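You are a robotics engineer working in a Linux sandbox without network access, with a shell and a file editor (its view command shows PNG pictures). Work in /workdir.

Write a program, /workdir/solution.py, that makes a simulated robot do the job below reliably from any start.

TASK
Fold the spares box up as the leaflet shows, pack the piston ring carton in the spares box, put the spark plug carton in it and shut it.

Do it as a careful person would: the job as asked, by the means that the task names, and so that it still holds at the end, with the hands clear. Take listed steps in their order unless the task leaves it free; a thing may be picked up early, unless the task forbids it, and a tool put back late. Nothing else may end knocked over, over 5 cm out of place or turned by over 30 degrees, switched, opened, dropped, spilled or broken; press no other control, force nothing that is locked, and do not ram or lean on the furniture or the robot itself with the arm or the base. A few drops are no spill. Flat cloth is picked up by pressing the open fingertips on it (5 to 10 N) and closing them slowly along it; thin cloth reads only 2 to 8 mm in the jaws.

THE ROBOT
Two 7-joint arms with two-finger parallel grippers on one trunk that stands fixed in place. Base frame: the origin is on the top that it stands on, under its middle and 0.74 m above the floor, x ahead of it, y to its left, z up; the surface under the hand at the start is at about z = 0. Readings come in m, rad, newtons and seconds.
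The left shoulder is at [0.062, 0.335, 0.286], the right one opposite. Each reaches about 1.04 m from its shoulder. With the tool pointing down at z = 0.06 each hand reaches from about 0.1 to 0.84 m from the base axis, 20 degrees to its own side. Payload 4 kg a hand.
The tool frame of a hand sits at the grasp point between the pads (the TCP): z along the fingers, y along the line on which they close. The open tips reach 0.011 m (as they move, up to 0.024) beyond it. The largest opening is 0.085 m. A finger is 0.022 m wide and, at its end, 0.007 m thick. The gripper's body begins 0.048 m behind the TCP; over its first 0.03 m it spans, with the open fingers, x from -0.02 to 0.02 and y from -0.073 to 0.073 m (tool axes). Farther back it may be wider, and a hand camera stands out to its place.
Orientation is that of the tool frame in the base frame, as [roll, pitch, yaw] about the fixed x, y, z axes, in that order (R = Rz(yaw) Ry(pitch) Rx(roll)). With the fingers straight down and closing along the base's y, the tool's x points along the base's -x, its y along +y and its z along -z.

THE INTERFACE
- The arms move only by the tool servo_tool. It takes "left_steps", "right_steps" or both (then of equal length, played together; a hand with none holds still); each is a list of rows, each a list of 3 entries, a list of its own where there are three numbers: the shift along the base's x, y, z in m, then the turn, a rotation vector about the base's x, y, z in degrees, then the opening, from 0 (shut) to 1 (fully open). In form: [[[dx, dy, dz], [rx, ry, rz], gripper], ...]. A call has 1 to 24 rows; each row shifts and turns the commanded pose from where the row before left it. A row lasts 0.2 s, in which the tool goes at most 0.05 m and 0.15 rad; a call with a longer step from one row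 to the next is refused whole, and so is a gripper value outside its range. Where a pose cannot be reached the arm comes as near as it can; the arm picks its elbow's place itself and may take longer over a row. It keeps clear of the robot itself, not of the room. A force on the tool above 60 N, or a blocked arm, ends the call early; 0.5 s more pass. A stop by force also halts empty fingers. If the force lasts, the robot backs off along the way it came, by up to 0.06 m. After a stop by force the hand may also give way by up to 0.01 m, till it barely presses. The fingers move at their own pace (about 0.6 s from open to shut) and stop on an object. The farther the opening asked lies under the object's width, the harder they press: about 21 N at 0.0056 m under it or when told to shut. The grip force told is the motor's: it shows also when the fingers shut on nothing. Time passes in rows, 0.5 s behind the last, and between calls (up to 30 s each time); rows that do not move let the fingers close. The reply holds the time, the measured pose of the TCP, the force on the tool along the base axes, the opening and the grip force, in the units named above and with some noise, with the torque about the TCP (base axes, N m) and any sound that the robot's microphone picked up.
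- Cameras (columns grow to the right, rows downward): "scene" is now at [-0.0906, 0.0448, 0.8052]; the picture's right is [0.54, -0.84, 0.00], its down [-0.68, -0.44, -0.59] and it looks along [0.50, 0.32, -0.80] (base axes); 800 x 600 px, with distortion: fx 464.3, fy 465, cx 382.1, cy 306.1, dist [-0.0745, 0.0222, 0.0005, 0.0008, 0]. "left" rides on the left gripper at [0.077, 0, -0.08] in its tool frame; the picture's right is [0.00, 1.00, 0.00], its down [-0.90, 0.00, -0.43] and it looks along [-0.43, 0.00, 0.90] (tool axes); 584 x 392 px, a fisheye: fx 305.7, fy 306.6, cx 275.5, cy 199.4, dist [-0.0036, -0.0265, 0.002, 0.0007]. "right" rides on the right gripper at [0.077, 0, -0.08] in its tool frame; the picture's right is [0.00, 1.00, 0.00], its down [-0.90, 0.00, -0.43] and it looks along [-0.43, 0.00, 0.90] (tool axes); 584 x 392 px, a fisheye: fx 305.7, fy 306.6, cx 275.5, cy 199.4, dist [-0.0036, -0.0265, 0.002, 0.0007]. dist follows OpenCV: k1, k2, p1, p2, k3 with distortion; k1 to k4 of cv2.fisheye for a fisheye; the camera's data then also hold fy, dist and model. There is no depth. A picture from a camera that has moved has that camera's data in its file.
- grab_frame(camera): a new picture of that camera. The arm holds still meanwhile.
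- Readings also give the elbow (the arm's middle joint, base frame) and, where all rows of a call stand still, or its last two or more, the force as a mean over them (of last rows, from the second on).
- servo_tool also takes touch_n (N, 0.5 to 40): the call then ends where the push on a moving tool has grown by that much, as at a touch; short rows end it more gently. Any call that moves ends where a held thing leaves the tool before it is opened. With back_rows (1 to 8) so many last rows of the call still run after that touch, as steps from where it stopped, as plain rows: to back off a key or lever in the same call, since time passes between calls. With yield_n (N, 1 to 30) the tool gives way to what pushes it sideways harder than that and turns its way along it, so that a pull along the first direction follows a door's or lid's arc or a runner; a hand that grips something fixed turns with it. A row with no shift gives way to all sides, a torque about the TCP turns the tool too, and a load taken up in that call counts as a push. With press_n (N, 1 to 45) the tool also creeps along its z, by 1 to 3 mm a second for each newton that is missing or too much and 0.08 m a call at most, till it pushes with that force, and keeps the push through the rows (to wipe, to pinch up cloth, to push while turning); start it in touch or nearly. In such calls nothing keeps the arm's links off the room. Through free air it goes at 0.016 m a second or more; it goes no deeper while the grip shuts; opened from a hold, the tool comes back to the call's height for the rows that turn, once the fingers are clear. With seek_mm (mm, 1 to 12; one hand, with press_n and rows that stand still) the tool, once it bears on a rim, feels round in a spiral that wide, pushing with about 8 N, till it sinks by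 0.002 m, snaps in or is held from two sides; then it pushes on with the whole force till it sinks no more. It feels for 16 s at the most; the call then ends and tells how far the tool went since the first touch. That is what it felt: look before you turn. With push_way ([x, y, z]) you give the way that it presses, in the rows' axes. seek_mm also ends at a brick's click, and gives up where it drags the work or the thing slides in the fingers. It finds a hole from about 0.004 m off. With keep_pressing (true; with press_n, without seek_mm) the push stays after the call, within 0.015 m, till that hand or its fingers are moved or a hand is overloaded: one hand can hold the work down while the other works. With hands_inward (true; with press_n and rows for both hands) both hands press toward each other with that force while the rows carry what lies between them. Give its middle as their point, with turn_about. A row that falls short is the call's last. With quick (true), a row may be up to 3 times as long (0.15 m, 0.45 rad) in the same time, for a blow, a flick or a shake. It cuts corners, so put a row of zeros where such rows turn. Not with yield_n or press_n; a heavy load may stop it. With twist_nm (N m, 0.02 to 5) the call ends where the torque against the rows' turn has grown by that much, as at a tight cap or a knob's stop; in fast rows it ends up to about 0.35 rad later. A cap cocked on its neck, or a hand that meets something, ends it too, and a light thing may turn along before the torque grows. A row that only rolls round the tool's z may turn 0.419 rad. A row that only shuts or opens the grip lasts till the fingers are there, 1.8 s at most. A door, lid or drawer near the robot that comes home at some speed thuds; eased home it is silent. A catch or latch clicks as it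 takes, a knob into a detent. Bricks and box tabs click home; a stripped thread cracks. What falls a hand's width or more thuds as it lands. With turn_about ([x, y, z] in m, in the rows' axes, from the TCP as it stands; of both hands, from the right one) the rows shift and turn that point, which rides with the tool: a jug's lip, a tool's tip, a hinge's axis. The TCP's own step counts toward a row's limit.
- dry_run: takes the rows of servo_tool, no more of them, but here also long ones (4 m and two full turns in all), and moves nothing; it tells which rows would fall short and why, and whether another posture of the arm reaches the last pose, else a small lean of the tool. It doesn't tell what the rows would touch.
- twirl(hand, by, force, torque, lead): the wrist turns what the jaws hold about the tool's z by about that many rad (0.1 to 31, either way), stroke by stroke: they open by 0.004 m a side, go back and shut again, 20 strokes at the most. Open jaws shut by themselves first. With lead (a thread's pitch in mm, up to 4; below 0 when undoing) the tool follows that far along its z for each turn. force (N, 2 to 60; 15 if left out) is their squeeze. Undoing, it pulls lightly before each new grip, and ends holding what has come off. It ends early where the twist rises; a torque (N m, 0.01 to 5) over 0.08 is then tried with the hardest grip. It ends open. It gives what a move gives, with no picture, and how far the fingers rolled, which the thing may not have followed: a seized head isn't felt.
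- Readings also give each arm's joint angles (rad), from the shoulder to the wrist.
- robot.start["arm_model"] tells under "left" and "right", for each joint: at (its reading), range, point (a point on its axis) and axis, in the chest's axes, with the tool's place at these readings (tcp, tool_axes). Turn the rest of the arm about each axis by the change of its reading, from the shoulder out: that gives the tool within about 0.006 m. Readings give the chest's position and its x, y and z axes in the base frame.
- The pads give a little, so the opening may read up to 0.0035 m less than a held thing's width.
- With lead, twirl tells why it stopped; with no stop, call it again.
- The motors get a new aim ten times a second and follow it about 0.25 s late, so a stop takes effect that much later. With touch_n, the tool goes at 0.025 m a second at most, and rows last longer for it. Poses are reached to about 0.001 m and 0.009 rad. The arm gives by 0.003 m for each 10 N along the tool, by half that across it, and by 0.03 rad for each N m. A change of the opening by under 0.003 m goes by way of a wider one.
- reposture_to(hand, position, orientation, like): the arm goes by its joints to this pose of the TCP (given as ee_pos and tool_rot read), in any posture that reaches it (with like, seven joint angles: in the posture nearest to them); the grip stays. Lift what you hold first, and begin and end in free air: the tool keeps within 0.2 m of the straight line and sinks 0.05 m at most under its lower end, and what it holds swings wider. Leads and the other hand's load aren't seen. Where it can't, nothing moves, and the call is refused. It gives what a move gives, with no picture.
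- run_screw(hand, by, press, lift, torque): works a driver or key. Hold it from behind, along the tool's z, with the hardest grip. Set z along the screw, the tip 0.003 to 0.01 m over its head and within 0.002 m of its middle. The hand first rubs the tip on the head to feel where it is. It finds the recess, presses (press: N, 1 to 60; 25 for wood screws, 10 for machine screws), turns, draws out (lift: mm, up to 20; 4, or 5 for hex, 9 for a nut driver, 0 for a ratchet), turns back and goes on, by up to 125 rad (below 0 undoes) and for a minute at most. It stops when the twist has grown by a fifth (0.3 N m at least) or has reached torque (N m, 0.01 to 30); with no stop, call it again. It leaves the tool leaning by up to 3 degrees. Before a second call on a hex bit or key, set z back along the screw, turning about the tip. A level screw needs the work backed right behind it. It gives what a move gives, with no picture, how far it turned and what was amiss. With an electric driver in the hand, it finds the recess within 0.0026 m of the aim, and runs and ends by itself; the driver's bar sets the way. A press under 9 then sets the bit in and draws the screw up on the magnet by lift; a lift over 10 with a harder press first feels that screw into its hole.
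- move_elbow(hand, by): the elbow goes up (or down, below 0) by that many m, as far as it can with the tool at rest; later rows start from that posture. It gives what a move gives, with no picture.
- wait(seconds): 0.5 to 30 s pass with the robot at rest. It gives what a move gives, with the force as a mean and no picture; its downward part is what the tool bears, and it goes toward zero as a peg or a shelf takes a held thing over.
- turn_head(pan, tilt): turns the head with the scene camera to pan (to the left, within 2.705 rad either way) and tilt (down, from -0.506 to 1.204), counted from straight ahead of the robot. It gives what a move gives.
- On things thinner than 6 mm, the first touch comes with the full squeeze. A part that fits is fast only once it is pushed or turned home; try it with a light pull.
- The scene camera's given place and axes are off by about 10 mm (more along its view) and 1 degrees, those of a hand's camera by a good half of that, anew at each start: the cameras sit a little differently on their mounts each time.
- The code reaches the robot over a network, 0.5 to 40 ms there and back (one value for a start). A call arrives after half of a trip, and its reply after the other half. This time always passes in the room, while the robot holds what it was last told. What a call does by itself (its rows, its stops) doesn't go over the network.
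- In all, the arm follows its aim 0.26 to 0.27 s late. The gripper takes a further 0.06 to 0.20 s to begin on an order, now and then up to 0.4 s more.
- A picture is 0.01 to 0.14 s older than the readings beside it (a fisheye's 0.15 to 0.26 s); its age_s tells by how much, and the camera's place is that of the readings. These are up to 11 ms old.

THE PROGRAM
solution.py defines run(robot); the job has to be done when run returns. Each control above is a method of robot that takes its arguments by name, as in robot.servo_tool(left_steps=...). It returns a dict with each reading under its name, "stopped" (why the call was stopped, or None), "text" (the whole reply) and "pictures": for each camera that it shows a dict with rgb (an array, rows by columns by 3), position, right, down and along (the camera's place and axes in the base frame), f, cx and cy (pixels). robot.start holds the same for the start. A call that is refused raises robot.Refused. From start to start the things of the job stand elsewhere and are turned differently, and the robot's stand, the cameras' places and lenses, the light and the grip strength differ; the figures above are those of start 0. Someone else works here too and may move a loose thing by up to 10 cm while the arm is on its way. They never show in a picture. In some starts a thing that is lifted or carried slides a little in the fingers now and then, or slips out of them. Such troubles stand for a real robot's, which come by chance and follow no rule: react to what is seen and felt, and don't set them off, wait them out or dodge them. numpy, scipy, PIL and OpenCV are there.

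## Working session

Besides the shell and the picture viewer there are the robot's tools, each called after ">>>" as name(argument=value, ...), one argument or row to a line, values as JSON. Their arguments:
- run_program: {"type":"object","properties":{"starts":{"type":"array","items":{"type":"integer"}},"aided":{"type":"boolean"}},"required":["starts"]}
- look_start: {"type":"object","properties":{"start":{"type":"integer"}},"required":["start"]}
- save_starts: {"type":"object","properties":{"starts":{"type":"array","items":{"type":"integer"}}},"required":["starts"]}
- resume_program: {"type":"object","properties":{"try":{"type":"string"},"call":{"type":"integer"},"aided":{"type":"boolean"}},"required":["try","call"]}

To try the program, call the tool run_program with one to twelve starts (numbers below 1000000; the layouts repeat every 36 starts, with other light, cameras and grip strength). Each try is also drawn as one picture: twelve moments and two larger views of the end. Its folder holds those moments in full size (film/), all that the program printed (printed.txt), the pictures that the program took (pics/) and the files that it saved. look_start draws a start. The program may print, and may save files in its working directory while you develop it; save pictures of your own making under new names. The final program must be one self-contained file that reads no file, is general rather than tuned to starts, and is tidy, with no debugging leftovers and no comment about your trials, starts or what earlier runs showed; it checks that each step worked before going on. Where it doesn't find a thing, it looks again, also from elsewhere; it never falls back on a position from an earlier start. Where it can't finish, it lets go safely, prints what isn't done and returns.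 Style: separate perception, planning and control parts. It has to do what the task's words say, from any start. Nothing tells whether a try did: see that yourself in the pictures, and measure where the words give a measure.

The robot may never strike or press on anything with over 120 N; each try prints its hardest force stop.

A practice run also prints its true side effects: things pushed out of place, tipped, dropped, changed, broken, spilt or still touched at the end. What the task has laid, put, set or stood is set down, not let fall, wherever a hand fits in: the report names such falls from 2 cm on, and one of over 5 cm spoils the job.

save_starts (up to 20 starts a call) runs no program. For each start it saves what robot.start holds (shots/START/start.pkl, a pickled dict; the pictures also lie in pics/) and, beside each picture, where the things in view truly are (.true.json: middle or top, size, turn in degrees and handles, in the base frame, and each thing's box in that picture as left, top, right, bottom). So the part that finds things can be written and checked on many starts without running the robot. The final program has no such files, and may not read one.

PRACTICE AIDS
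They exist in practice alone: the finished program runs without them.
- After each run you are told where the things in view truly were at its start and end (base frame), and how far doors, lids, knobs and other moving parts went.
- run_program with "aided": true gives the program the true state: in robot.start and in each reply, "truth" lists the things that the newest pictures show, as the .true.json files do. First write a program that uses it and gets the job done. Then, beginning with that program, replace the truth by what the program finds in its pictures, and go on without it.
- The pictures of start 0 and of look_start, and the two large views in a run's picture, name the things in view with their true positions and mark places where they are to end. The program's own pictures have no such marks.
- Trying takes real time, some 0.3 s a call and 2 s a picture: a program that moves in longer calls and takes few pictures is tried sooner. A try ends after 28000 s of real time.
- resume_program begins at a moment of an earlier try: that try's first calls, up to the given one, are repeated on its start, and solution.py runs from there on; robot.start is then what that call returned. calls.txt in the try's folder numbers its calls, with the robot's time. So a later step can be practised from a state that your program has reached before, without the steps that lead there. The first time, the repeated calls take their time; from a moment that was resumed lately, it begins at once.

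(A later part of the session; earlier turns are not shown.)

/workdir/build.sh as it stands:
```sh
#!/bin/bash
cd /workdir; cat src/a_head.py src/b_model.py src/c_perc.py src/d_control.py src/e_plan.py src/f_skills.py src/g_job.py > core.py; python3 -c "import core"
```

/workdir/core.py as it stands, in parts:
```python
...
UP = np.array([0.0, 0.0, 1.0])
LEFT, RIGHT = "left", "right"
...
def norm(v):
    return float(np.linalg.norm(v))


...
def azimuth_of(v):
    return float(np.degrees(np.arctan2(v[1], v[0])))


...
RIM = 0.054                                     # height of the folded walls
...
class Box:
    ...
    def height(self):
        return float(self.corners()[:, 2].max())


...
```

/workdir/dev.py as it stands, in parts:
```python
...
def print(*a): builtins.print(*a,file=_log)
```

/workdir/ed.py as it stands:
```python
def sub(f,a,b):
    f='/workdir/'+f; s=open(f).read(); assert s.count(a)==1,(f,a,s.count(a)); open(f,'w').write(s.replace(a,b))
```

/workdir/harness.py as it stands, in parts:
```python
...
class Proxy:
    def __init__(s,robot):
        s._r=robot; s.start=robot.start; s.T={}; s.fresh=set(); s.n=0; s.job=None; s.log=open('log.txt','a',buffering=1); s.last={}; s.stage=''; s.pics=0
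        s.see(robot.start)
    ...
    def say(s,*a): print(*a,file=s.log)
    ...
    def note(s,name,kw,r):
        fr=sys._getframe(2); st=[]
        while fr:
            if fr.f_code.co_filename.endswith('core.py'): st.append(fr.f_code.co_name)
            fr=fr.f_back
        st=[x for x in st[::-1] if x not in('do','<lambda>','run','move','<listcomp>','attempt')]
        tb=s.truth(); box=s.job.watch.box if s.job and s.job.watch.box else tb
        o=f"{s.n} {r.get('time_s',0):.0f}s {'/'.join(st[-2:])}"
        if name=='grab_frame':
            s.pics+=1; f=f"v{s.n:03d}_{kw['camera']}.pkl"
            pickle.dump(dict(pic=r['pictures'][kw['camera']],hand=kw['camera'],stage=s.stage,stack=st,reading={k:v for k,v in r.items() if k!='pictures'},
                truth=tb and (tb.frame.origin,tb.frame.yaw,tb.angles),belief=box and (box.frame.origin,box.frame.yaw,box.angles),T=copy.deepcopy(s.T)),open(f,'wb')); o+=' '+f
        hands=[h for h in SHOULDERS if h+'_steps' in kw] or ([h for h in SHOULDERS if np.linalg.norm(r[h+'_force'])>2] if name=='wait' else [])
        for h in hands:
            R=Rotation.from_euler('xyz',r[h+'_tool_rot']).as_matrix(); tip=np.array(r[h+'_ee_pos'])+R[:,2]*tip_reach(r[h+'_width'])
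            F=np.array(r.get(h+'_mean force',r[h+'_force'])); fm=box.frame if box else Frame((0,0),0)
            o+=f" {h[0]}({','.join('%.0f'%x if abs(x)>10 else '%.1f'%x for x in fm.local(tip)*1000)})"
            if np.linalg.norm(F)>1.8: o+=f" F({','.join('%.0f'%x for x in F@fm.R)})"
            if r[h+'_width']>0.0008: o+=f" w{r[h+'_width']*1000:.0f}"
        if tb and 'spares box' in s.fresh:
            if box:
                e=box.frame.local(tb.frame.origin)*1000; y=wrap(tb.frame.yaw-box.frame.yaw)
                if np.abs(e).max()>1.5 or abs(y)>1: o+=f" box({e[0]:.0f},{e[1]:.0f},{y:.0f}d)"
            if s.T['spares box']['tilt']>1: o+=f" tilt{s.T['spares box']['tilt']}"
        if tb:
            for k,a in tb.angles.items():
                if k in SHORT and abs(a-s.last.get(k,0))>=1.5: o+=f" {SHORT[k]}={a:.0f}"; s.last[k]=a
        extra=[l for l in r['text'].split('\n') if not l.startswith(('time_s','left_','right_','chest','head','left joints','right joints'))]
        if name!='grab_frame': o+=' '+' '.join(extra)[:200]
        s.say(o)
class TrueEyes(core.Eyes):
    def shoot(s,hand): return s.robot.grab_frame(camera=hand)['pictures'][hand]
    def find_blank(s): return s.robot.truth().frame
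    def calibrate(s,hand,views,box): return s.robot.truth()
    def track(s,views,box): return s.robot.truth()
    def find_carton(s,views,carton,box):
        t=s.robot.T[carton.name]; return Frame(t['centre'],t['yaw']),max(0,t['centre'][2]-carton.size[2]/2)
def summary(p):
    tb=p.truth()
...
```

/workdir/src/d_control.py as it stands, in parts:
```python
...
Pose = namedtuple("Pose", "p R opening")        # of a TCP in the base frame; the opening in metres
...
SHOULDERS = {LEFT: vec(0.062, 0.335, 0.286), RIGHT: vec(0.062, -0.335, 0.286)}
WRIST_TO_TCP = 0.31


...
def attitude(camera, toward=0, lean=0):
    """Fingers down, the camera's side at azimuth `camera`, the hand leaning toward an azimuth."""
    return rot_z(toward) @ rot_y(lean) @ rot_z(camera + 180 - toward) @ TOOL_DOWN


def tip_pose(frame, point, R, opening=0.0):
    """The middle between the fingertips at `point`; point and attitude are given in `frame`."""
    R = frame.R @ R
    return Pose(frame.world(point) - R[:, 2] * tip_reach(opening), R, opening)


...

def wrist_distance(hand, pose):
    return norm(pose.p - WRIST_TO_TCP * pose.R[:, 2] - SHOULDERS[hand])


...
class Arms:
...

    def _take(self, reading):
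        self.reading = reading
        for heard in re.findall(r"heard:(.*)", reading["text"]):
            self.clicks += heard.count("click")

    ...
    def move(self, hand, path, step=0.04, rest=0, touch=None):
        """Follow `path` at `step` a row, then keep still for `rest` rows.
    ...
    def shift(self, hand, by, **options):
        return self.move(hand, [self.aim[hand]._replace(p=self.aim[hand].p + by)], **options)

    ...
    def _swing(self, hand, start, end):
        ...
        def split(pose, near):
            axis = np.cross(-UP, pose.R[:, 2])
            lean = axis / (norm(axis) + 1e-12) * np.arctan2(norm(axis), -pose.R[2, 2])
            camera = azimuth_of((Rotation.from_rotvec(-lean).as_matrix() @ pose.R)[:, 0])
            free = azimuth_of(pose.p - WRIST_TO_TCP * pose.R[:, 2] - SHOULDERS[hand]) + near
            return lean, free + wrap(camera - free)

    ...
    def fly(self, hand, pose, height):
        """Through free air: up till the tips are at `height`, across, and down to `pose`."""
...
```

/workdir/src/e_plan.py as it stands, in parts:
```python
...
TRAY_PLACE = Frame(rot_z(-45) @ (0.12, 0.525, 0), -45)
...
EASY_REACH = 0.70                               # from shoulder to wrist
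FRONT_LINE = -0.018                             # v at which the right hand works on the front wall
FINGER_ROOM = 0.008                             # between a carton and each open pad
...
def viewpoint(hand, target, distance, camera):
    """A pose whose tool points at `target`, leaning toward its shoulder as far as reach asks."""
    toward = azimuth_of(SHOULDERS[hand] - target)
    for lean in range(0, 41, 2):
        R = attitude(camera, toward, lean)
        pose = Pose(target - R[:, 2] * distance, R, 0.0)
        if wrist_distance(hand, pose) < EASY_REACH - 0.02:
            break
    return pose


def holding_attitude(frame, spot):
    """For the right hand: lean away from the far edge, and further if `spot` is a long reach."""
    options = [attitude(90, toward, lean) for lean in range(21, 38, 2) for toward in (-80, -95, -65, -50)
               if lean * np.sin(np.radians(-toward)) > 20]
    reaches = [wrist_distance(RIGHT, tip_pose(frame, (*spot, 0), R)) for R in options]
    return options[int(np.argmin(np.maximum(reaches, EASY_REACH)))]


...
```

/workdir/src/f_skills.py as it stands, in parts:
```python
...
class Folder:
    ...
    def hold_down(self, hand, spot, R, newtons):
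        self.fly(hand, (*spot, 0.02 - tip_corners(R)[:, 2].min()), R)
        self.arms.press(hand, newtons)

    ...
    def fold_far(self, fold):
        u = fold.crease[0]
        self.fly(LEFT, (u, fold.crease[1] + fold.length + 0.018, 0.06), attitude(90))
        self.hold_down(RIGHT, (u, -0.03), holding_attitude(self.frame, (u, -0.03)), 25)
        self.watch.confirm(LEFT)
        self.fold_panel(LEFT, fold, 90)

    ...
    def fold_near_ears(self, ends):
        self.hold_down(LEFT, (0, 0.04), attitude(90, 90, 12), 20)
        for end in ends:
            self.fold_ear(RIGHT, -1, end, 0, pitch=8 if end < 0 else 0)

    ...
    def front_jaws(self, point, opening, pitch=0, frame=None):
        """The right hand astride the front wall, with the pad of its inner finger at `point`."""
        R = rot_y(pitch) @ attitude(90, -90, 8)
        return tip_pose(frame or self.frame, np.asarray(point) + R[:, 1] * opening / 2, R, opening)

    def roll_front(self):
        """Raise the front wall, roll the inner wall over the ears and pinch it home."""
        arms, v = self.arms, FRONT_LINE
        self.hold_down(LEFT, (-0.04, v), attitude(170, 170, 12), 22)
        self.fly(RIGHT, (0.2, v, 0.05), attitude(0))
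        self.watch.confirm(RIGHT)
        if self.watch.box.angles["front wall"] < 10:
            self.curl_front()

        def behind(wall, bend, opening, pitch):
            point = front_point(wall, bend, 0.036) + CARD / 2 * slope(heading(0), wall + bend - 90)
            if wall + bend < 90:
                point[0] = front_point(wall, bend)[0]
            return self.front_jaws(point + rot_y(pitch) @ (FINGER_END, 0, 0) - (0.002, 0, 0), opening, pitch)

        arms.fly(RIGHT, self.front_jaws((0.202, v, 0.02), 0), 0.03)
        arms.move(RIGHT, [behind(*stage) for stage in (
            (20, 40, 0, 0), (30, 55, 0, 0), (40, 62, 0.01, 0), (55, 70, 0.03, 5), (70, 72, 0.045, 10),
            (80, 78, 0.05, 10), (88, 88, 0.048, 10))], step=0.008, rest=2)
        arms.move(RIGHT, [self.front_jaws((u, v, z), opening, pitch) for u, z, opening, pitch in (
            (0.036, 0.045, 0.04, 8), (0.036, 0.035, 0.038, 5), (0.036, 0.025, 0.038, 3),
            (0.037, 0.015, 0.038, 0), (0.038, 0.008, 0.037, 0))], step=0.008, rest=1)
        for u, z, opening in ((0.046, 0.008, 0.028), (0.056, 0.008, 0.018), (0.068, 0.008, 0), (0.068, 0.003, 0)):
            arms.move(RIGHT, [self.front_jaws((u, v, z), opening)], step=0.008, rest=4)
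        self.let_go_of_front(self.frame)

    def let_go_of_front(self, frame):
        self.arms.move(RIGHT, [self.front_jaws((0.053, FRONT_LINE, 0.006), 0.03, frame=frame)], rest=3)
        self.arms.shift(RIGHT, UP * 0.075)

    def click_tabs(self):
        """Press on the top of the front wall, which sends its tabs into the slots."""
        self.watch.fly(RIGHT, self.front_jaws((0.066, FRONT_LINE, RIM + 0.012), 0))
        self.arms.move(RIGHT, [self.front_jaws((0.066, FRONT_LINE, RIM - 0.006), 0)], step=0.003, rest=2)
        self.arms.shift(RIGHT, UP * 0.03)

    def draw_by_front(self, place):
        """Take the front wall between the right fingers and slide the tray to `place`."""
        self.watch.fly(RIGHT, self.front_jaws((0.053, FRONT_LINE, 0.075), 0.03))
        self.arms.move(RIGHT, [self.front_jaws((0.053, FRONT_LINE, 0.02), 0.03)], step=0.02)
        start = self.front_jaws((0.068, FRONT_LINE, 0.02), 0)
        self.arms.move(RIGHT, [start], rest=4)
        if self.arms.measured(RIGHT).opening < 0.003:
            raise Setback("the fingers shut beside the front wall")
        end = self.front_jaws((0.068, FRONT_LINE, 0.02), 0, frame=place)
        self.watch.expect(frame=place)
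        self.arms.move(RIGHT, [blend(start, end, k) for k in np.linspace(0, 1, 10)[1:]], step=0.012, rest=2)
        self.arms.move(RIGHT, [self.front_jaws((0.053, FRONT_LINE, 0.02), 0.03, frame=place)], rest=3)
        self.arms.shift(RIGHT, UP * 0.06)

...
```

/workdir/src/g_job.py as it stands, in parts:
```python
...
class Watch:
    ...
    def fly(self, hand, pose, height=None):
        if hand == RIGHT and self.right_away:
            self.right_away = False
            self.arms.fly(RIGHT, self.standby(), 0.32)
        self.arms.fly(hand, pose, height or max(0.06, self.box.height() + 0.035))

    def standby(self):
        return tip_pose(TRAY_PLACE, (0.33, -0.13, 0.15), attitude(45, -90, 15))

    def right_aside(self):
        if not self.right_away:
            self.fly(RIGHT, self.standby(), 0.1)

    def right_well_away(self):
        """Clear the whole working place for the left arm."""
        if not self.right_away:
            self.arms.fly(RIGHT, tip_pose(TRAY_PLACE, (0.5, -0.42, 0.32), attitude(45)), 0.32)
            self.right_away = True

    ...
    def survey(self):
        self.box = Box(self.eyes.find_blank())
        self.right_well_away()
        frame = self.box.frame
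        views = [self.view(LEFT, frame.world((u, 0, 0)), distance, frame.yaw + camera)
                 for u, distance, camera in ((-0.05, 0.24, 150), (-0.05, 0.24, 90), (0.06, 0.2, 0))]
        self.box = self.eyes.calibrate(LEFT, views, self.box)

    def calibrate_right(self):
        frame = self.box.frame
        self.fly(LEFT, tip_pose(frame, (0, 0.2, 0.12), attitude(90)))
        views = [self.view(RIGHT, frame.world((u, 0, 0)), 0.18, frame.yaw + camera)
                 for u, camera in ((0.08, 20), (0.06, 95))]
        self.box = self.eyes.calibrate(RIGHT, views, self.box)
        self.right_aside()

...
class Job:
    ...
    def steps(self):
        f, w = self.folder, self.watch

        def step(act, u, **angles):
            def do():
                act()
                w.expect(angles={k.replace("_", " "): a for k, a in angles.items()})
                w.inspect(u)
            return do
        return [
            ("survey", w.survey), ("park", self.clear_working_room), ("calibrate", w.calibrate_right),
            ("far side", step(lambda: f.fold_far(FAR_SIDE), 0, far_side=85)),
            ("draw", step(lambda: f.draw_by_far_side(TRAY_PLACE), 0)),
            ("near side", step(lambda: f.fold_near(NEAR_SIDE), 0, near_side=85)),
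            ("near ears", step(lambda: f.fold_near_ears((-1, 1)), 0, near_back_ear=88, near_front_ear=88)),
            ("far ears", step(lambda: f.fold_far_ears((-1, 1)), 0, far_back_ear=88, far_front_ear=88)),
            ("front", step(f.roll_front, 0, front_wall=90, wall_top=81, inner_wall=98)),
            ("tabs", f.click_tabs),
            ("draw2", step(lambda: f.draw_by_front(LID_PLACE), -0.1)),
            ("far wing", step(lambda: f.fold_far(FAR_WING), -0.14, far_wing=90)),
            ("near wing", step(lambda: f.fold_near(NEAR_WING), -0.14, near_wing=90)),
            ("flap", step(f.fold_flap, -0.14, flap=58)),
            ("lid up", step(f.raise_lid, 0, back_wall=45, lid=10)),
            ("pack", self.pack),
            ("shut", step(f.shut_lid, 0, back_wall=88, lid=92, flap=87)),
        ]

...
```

```bash
cd /workdir && python3 - <<'E'
from ed import sub
# elbow geometry + viewpoints
sub('src/d_control.py','WRIST_TO_TCP = 0.31\n','UPPER_ARM, FOREARM, WRIST_TO_TCP = 0.421, 0.314, 0.31\n')
sub('src/d_control.py','''def wrist_distance(hand, pose):
    return norm(pose.p - WRIST_TO_TCP * pose.R[:, 2] - SHOULDERS[hand])
''','''def wrist_of(pose):
    return pose.p - WRIST_TO_TCP * pose.R[:, 2]


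def wrist_distance(hand, pose):
    return norm(wrist_of(pose) - SHOULDERS[hand])


def upper_arm_rise(hand, pose):
    """The slope of the upper arm when the elbow stands as high as it can."""
    reach = wrist_of(pose) - SHOULDERS[hand]
    spread = (UPPER_ARM ** 2 + reach @ reach - FOREARM ** 2) / (2 * UPPER_ARM * norm(reach))
    return float(np.degrees(np.arcsin(reach[2] / norm(reach)) + np.arccos(min(spread, 1))))
''')
sub('src/d_control.py','free = azimuth_of(pose.p - WRIST_TO_TCP * pose.R[:, 2] - SHOULDERS[hand]) + near','free = azimuth_of(wrist_of(pose) - SHOULDERS[hand]) + near')
sub('src/d_control.py','''    def _take(self, reading):''','''    def raise_elbow(self, hand):
        self._take(self.robot.move_elbow(hand=hand, by=0.2))

    def _take(self, reading):''')
sub('src/e_plan.py','''    """A pose whose tool points at `target`, leaning toward its shoulder as far as reach asks."""
    toward = azimuth_of(SHOULDERS[hand] - target)
    for lean in range(0, 41, 2):
        R = attitude(camera, toward, lean)
        pose = Pose(target - R[:, 2] * distance, R, 0.0)
        if wrist_distance(hand, pose) < EASY_REACH - 0.02:
            break
    return pose
''','''    """A pose whose tool points at `target`, leaning no more than the arm's ease asks."""
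    toward = azimuth_of(SHOULDERS[hand] - target)
    attitudes = [attitude(camera, toward, lean) for lean in sorted(range(-36, 41, 2), key=abs)]
    poses = [Pose(target - R[:, 2] * distance, R, 0.0) for R in attitudes]
    return min(poses, key=lambda pose: max(0, wrist_distance(hand, pose) + 0.02 - EASY_REACH)
               + max(0, upper_arm_rise(hand, pose) - EASY_RISE) / 100)
''')
sub('src/e_plan.py','''FRONT_LINE =''','''EASY_RISE = 72                                  # of the upper arm; a steeper one swings round
FRONT_LINE =''')
sub('src/e_plan.py','''def holding_attitude(frame, spot):
    """For the right hand: lean away from the far edge, and further if `spot` is a long reach."""
    options = [attitude(90, toward, lean) for lean in range(21, 38, 2) for toward in (-80, -95, -65, -50)
               if lean * np.sin(np.radians(-toward)) > 20]
    reaches = [wrist_distance(RIGHT, tip_pose(frame, (*spot, 0), R)) for R in options]
    return options[int(np.argmin(np.maximum(reaches, EASY_REACH)))]
''','''def holding_attitude(frame, spot, left_elbow):
    """For the right hand: lean away from the far edge, within reach and clear of the left arm."""
    upper_arm = np.linspace(SHOULDERS[LEFT], left_elbow, 20)

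    def strain(R):
        pose = tip_pose(frame, (*spot, 0.02), R)
        room = np.linalg.norm(upper_arm - wrist_of(pose), axis=1).min()
        return max(0, wrist_distance(RIGHT, pose) - EASY_REACH) + max(0, 0.18 - room)

    return min((attitude(90, toward, lean) for lean in range(21, 42, 2) for toward in (-80, -95, -65, -50, -40, -30)
                if lean * np.sin(np.radians(-toward)) > 20), key=strain)
''')
sub('src/f_skills.py','''        self.hold_down(RIGHT, (u, -0.03), holding_attitude(self.frame, (u, -0.03)), 25)''','''        self.hold_down(RIGHT, (u, -0.03), holding_attitude(self.frame, (u, -0.03), self.arms.reading["left_elbow"]), 25)''')
sub('src/f_skills.py','self.hold_down(LEFT, (0, 0.04), attitude(90, 90, 12), 20)','self.hold_down(LEFT, (0, 0.043), attitude(90, 90, 18), 20)')
sub('src/f_skills.py','''        self.let_go_of_front(self.frame)

    def let_go_of_front(self, frame):
        self.arms.move(RIGHT, [self.front_jaws((0.053, FRONT_LINE, 0.006), 0.03, frame=frame)], rest=3)
        self.arms.shift(RIGHT, UP * 0.075)
''','''        arms.move(RIGHT, [self.front_jaws((0.053, v, 0.006), 0.03)], rest=3)
        arms.shift(RIGHT, UP * 0.068)
        self.click_tabs()
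''')
sub('src/f_skills.py','''        self.watch.fly(RIGHT, self.front_jaws((0.066, FRONT_LINE, RIM + 0.012), 0))
''','''        self.watch.fly(RIGHT, self.front_jaws((0.066, FRONT_LINE, RIM + 0.02), 0))
        self.arms.move(RIGHT, [self.front_jaws((0.066, FRONT_LINE, RIM + 0.008), 0)], rest=2)
''')
sub('src/f_skills.py','''        self.watch.fly(RIGHT, self.front_jaws((0.053, FRONT_LINE, 0.075), 0.03))
''','''        self.watch.left_aside()
        self.watch.fly(RIGHT, self.front_jaws((0.053, FRONT_LINE, 0.075), 0.03))
''')
sub('src/g_job.py','max(0.06, self.box.height() + 0.035)','max(0.05, self.box.height() + 0.018)')
sub('src/g_job.py','''            self.fly(RIGHT, self.standby(), 0.1)
''','''            self.fly(RIGHT, self.standby())

    def left_aside(self):
        self.fly(LEFT, tip_pose(self.box.frame, (-0.05, 0.2, 0.12), attitude(90)))
''')
sub('src/g_job.py','''        self.fly(LEFT, tip_pose(frame, (0, 0.2, 0.12), attitude(90)))
''','''        self.left_aside()
''')
sub('src/g_job.py','''        self.right_well_away()
        frame = self.box.frame
''','''        self.right_well_away()
        for hand in SHOULDERS:
            self.arms.raise_elbow(hand)
        frame = self.box.frame
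''')
sub('src/g_job.py','''            ("tabs", f.click_tabs),
''','')
sub('src/g_job.py','''            self.arms.fly(RIGHT, tip_pose(TRAY_PLACE, (0.5, -0.42, 0.32), attitude(45)), 0.32)''','''            self.arms.fly(RIGHT, tip_pose(TRAY_PLACE, (0.5, -0.42, 0.32), attitude(45)), 0.32)''')
sub('harness.py',"""        s.say(o)
""","""        s.say(o)
        if name!='grab_frame':
            with open('q.txt','a') as fq: print(s.n,s.stage,*[h[0]+' '+' '.join('%.2f'%x for x in r[h+'_joint angles']) for h in SHOULDERS],file=fq)
        for n,t in s.T.items():
            if 'carton' in n and n in s.fresh:
                c=np.array(t['centre']); old=s.seen.get(n)
                if old is not None and np.linalg.norm(c-old)>0.004: s.say('   moved',n,np.round(old,3),np.round(c,3),t['yaw'],'tilt',t.get('tilt'))
                s.seen[n]=c
""")
sub('harness.py',"s.stage=''; s.pics=0","s.stage=''; s.pics=0; s.seen={}")
E
./build.sh; cat solution.py; sed -n 1,30p runs/044_start3/log.txt | cut -c1-200
```

```text
import sys; sys.path.insert(0,'/workdir')
import harness
def run(robot): harness.go(robot)
1 5s right_well_away/fly r(708,-382,317) w21 
2 8s right_well_away/fly r(803,-427,321) 
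3 11s fly/fly l(-49,0.3,216) 
4 0s survey/view v004_left.pkl
5 15s fly/fly l(-51,0.1,216) 
6 0s survey/view v006_left.pkl
7 19s fly/fly l(60,-0.0,176) 
8 0s survey/view v008_left.pkl
== survey 14s 
9 23s fly/fly l(447,-13,216) 
10 0s find_cartons/view v010_left.pkl
11 24s fly/fly l(582,-15,215) 
12 0s find_cartons/view v012_left.pkl
13 28s fly/fly l(270,98,84) w85 
14 0s pick/confirm_carton v014_left.pkl
15 29s clear_working_room/pick l(269,97,68) w66 
16 31s clear_working_room/pick l(269,98,8.1) w66 
17 33s pick/set_opening l(269,98,5.9) w49 
18 37s put/fly l(565,-9.1,40) w49 
19 40s clear_working_room/put l(566,-8.3,5.6) w49 stopped in row 9 (left hand): the force on the tool changed by as much as was asked; the commanded pose now lies on the row's line, as far along as th
20 41s put/set_opening l(566,-9.2,7.2) w58 
21 42s put/shift l(566,-9.5,73) w58 
22 0s clear_working_room/confirm_carton v022_left.pkl
23 45s fly/fly l(435,76,92) w85 
24 0s pick/confirm_carton v024_left.pkl
25 47s clear_working_room/pick l(436,76,70) w40 
26 49s clear_working_room/pick l(435,76,9.8) w40 
27 50s pick/set_opening l(435,76,8.1) w12 
FAILED park Traceback (most recent call last):
  File "/workdir/harness.py", line 87, in go
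```

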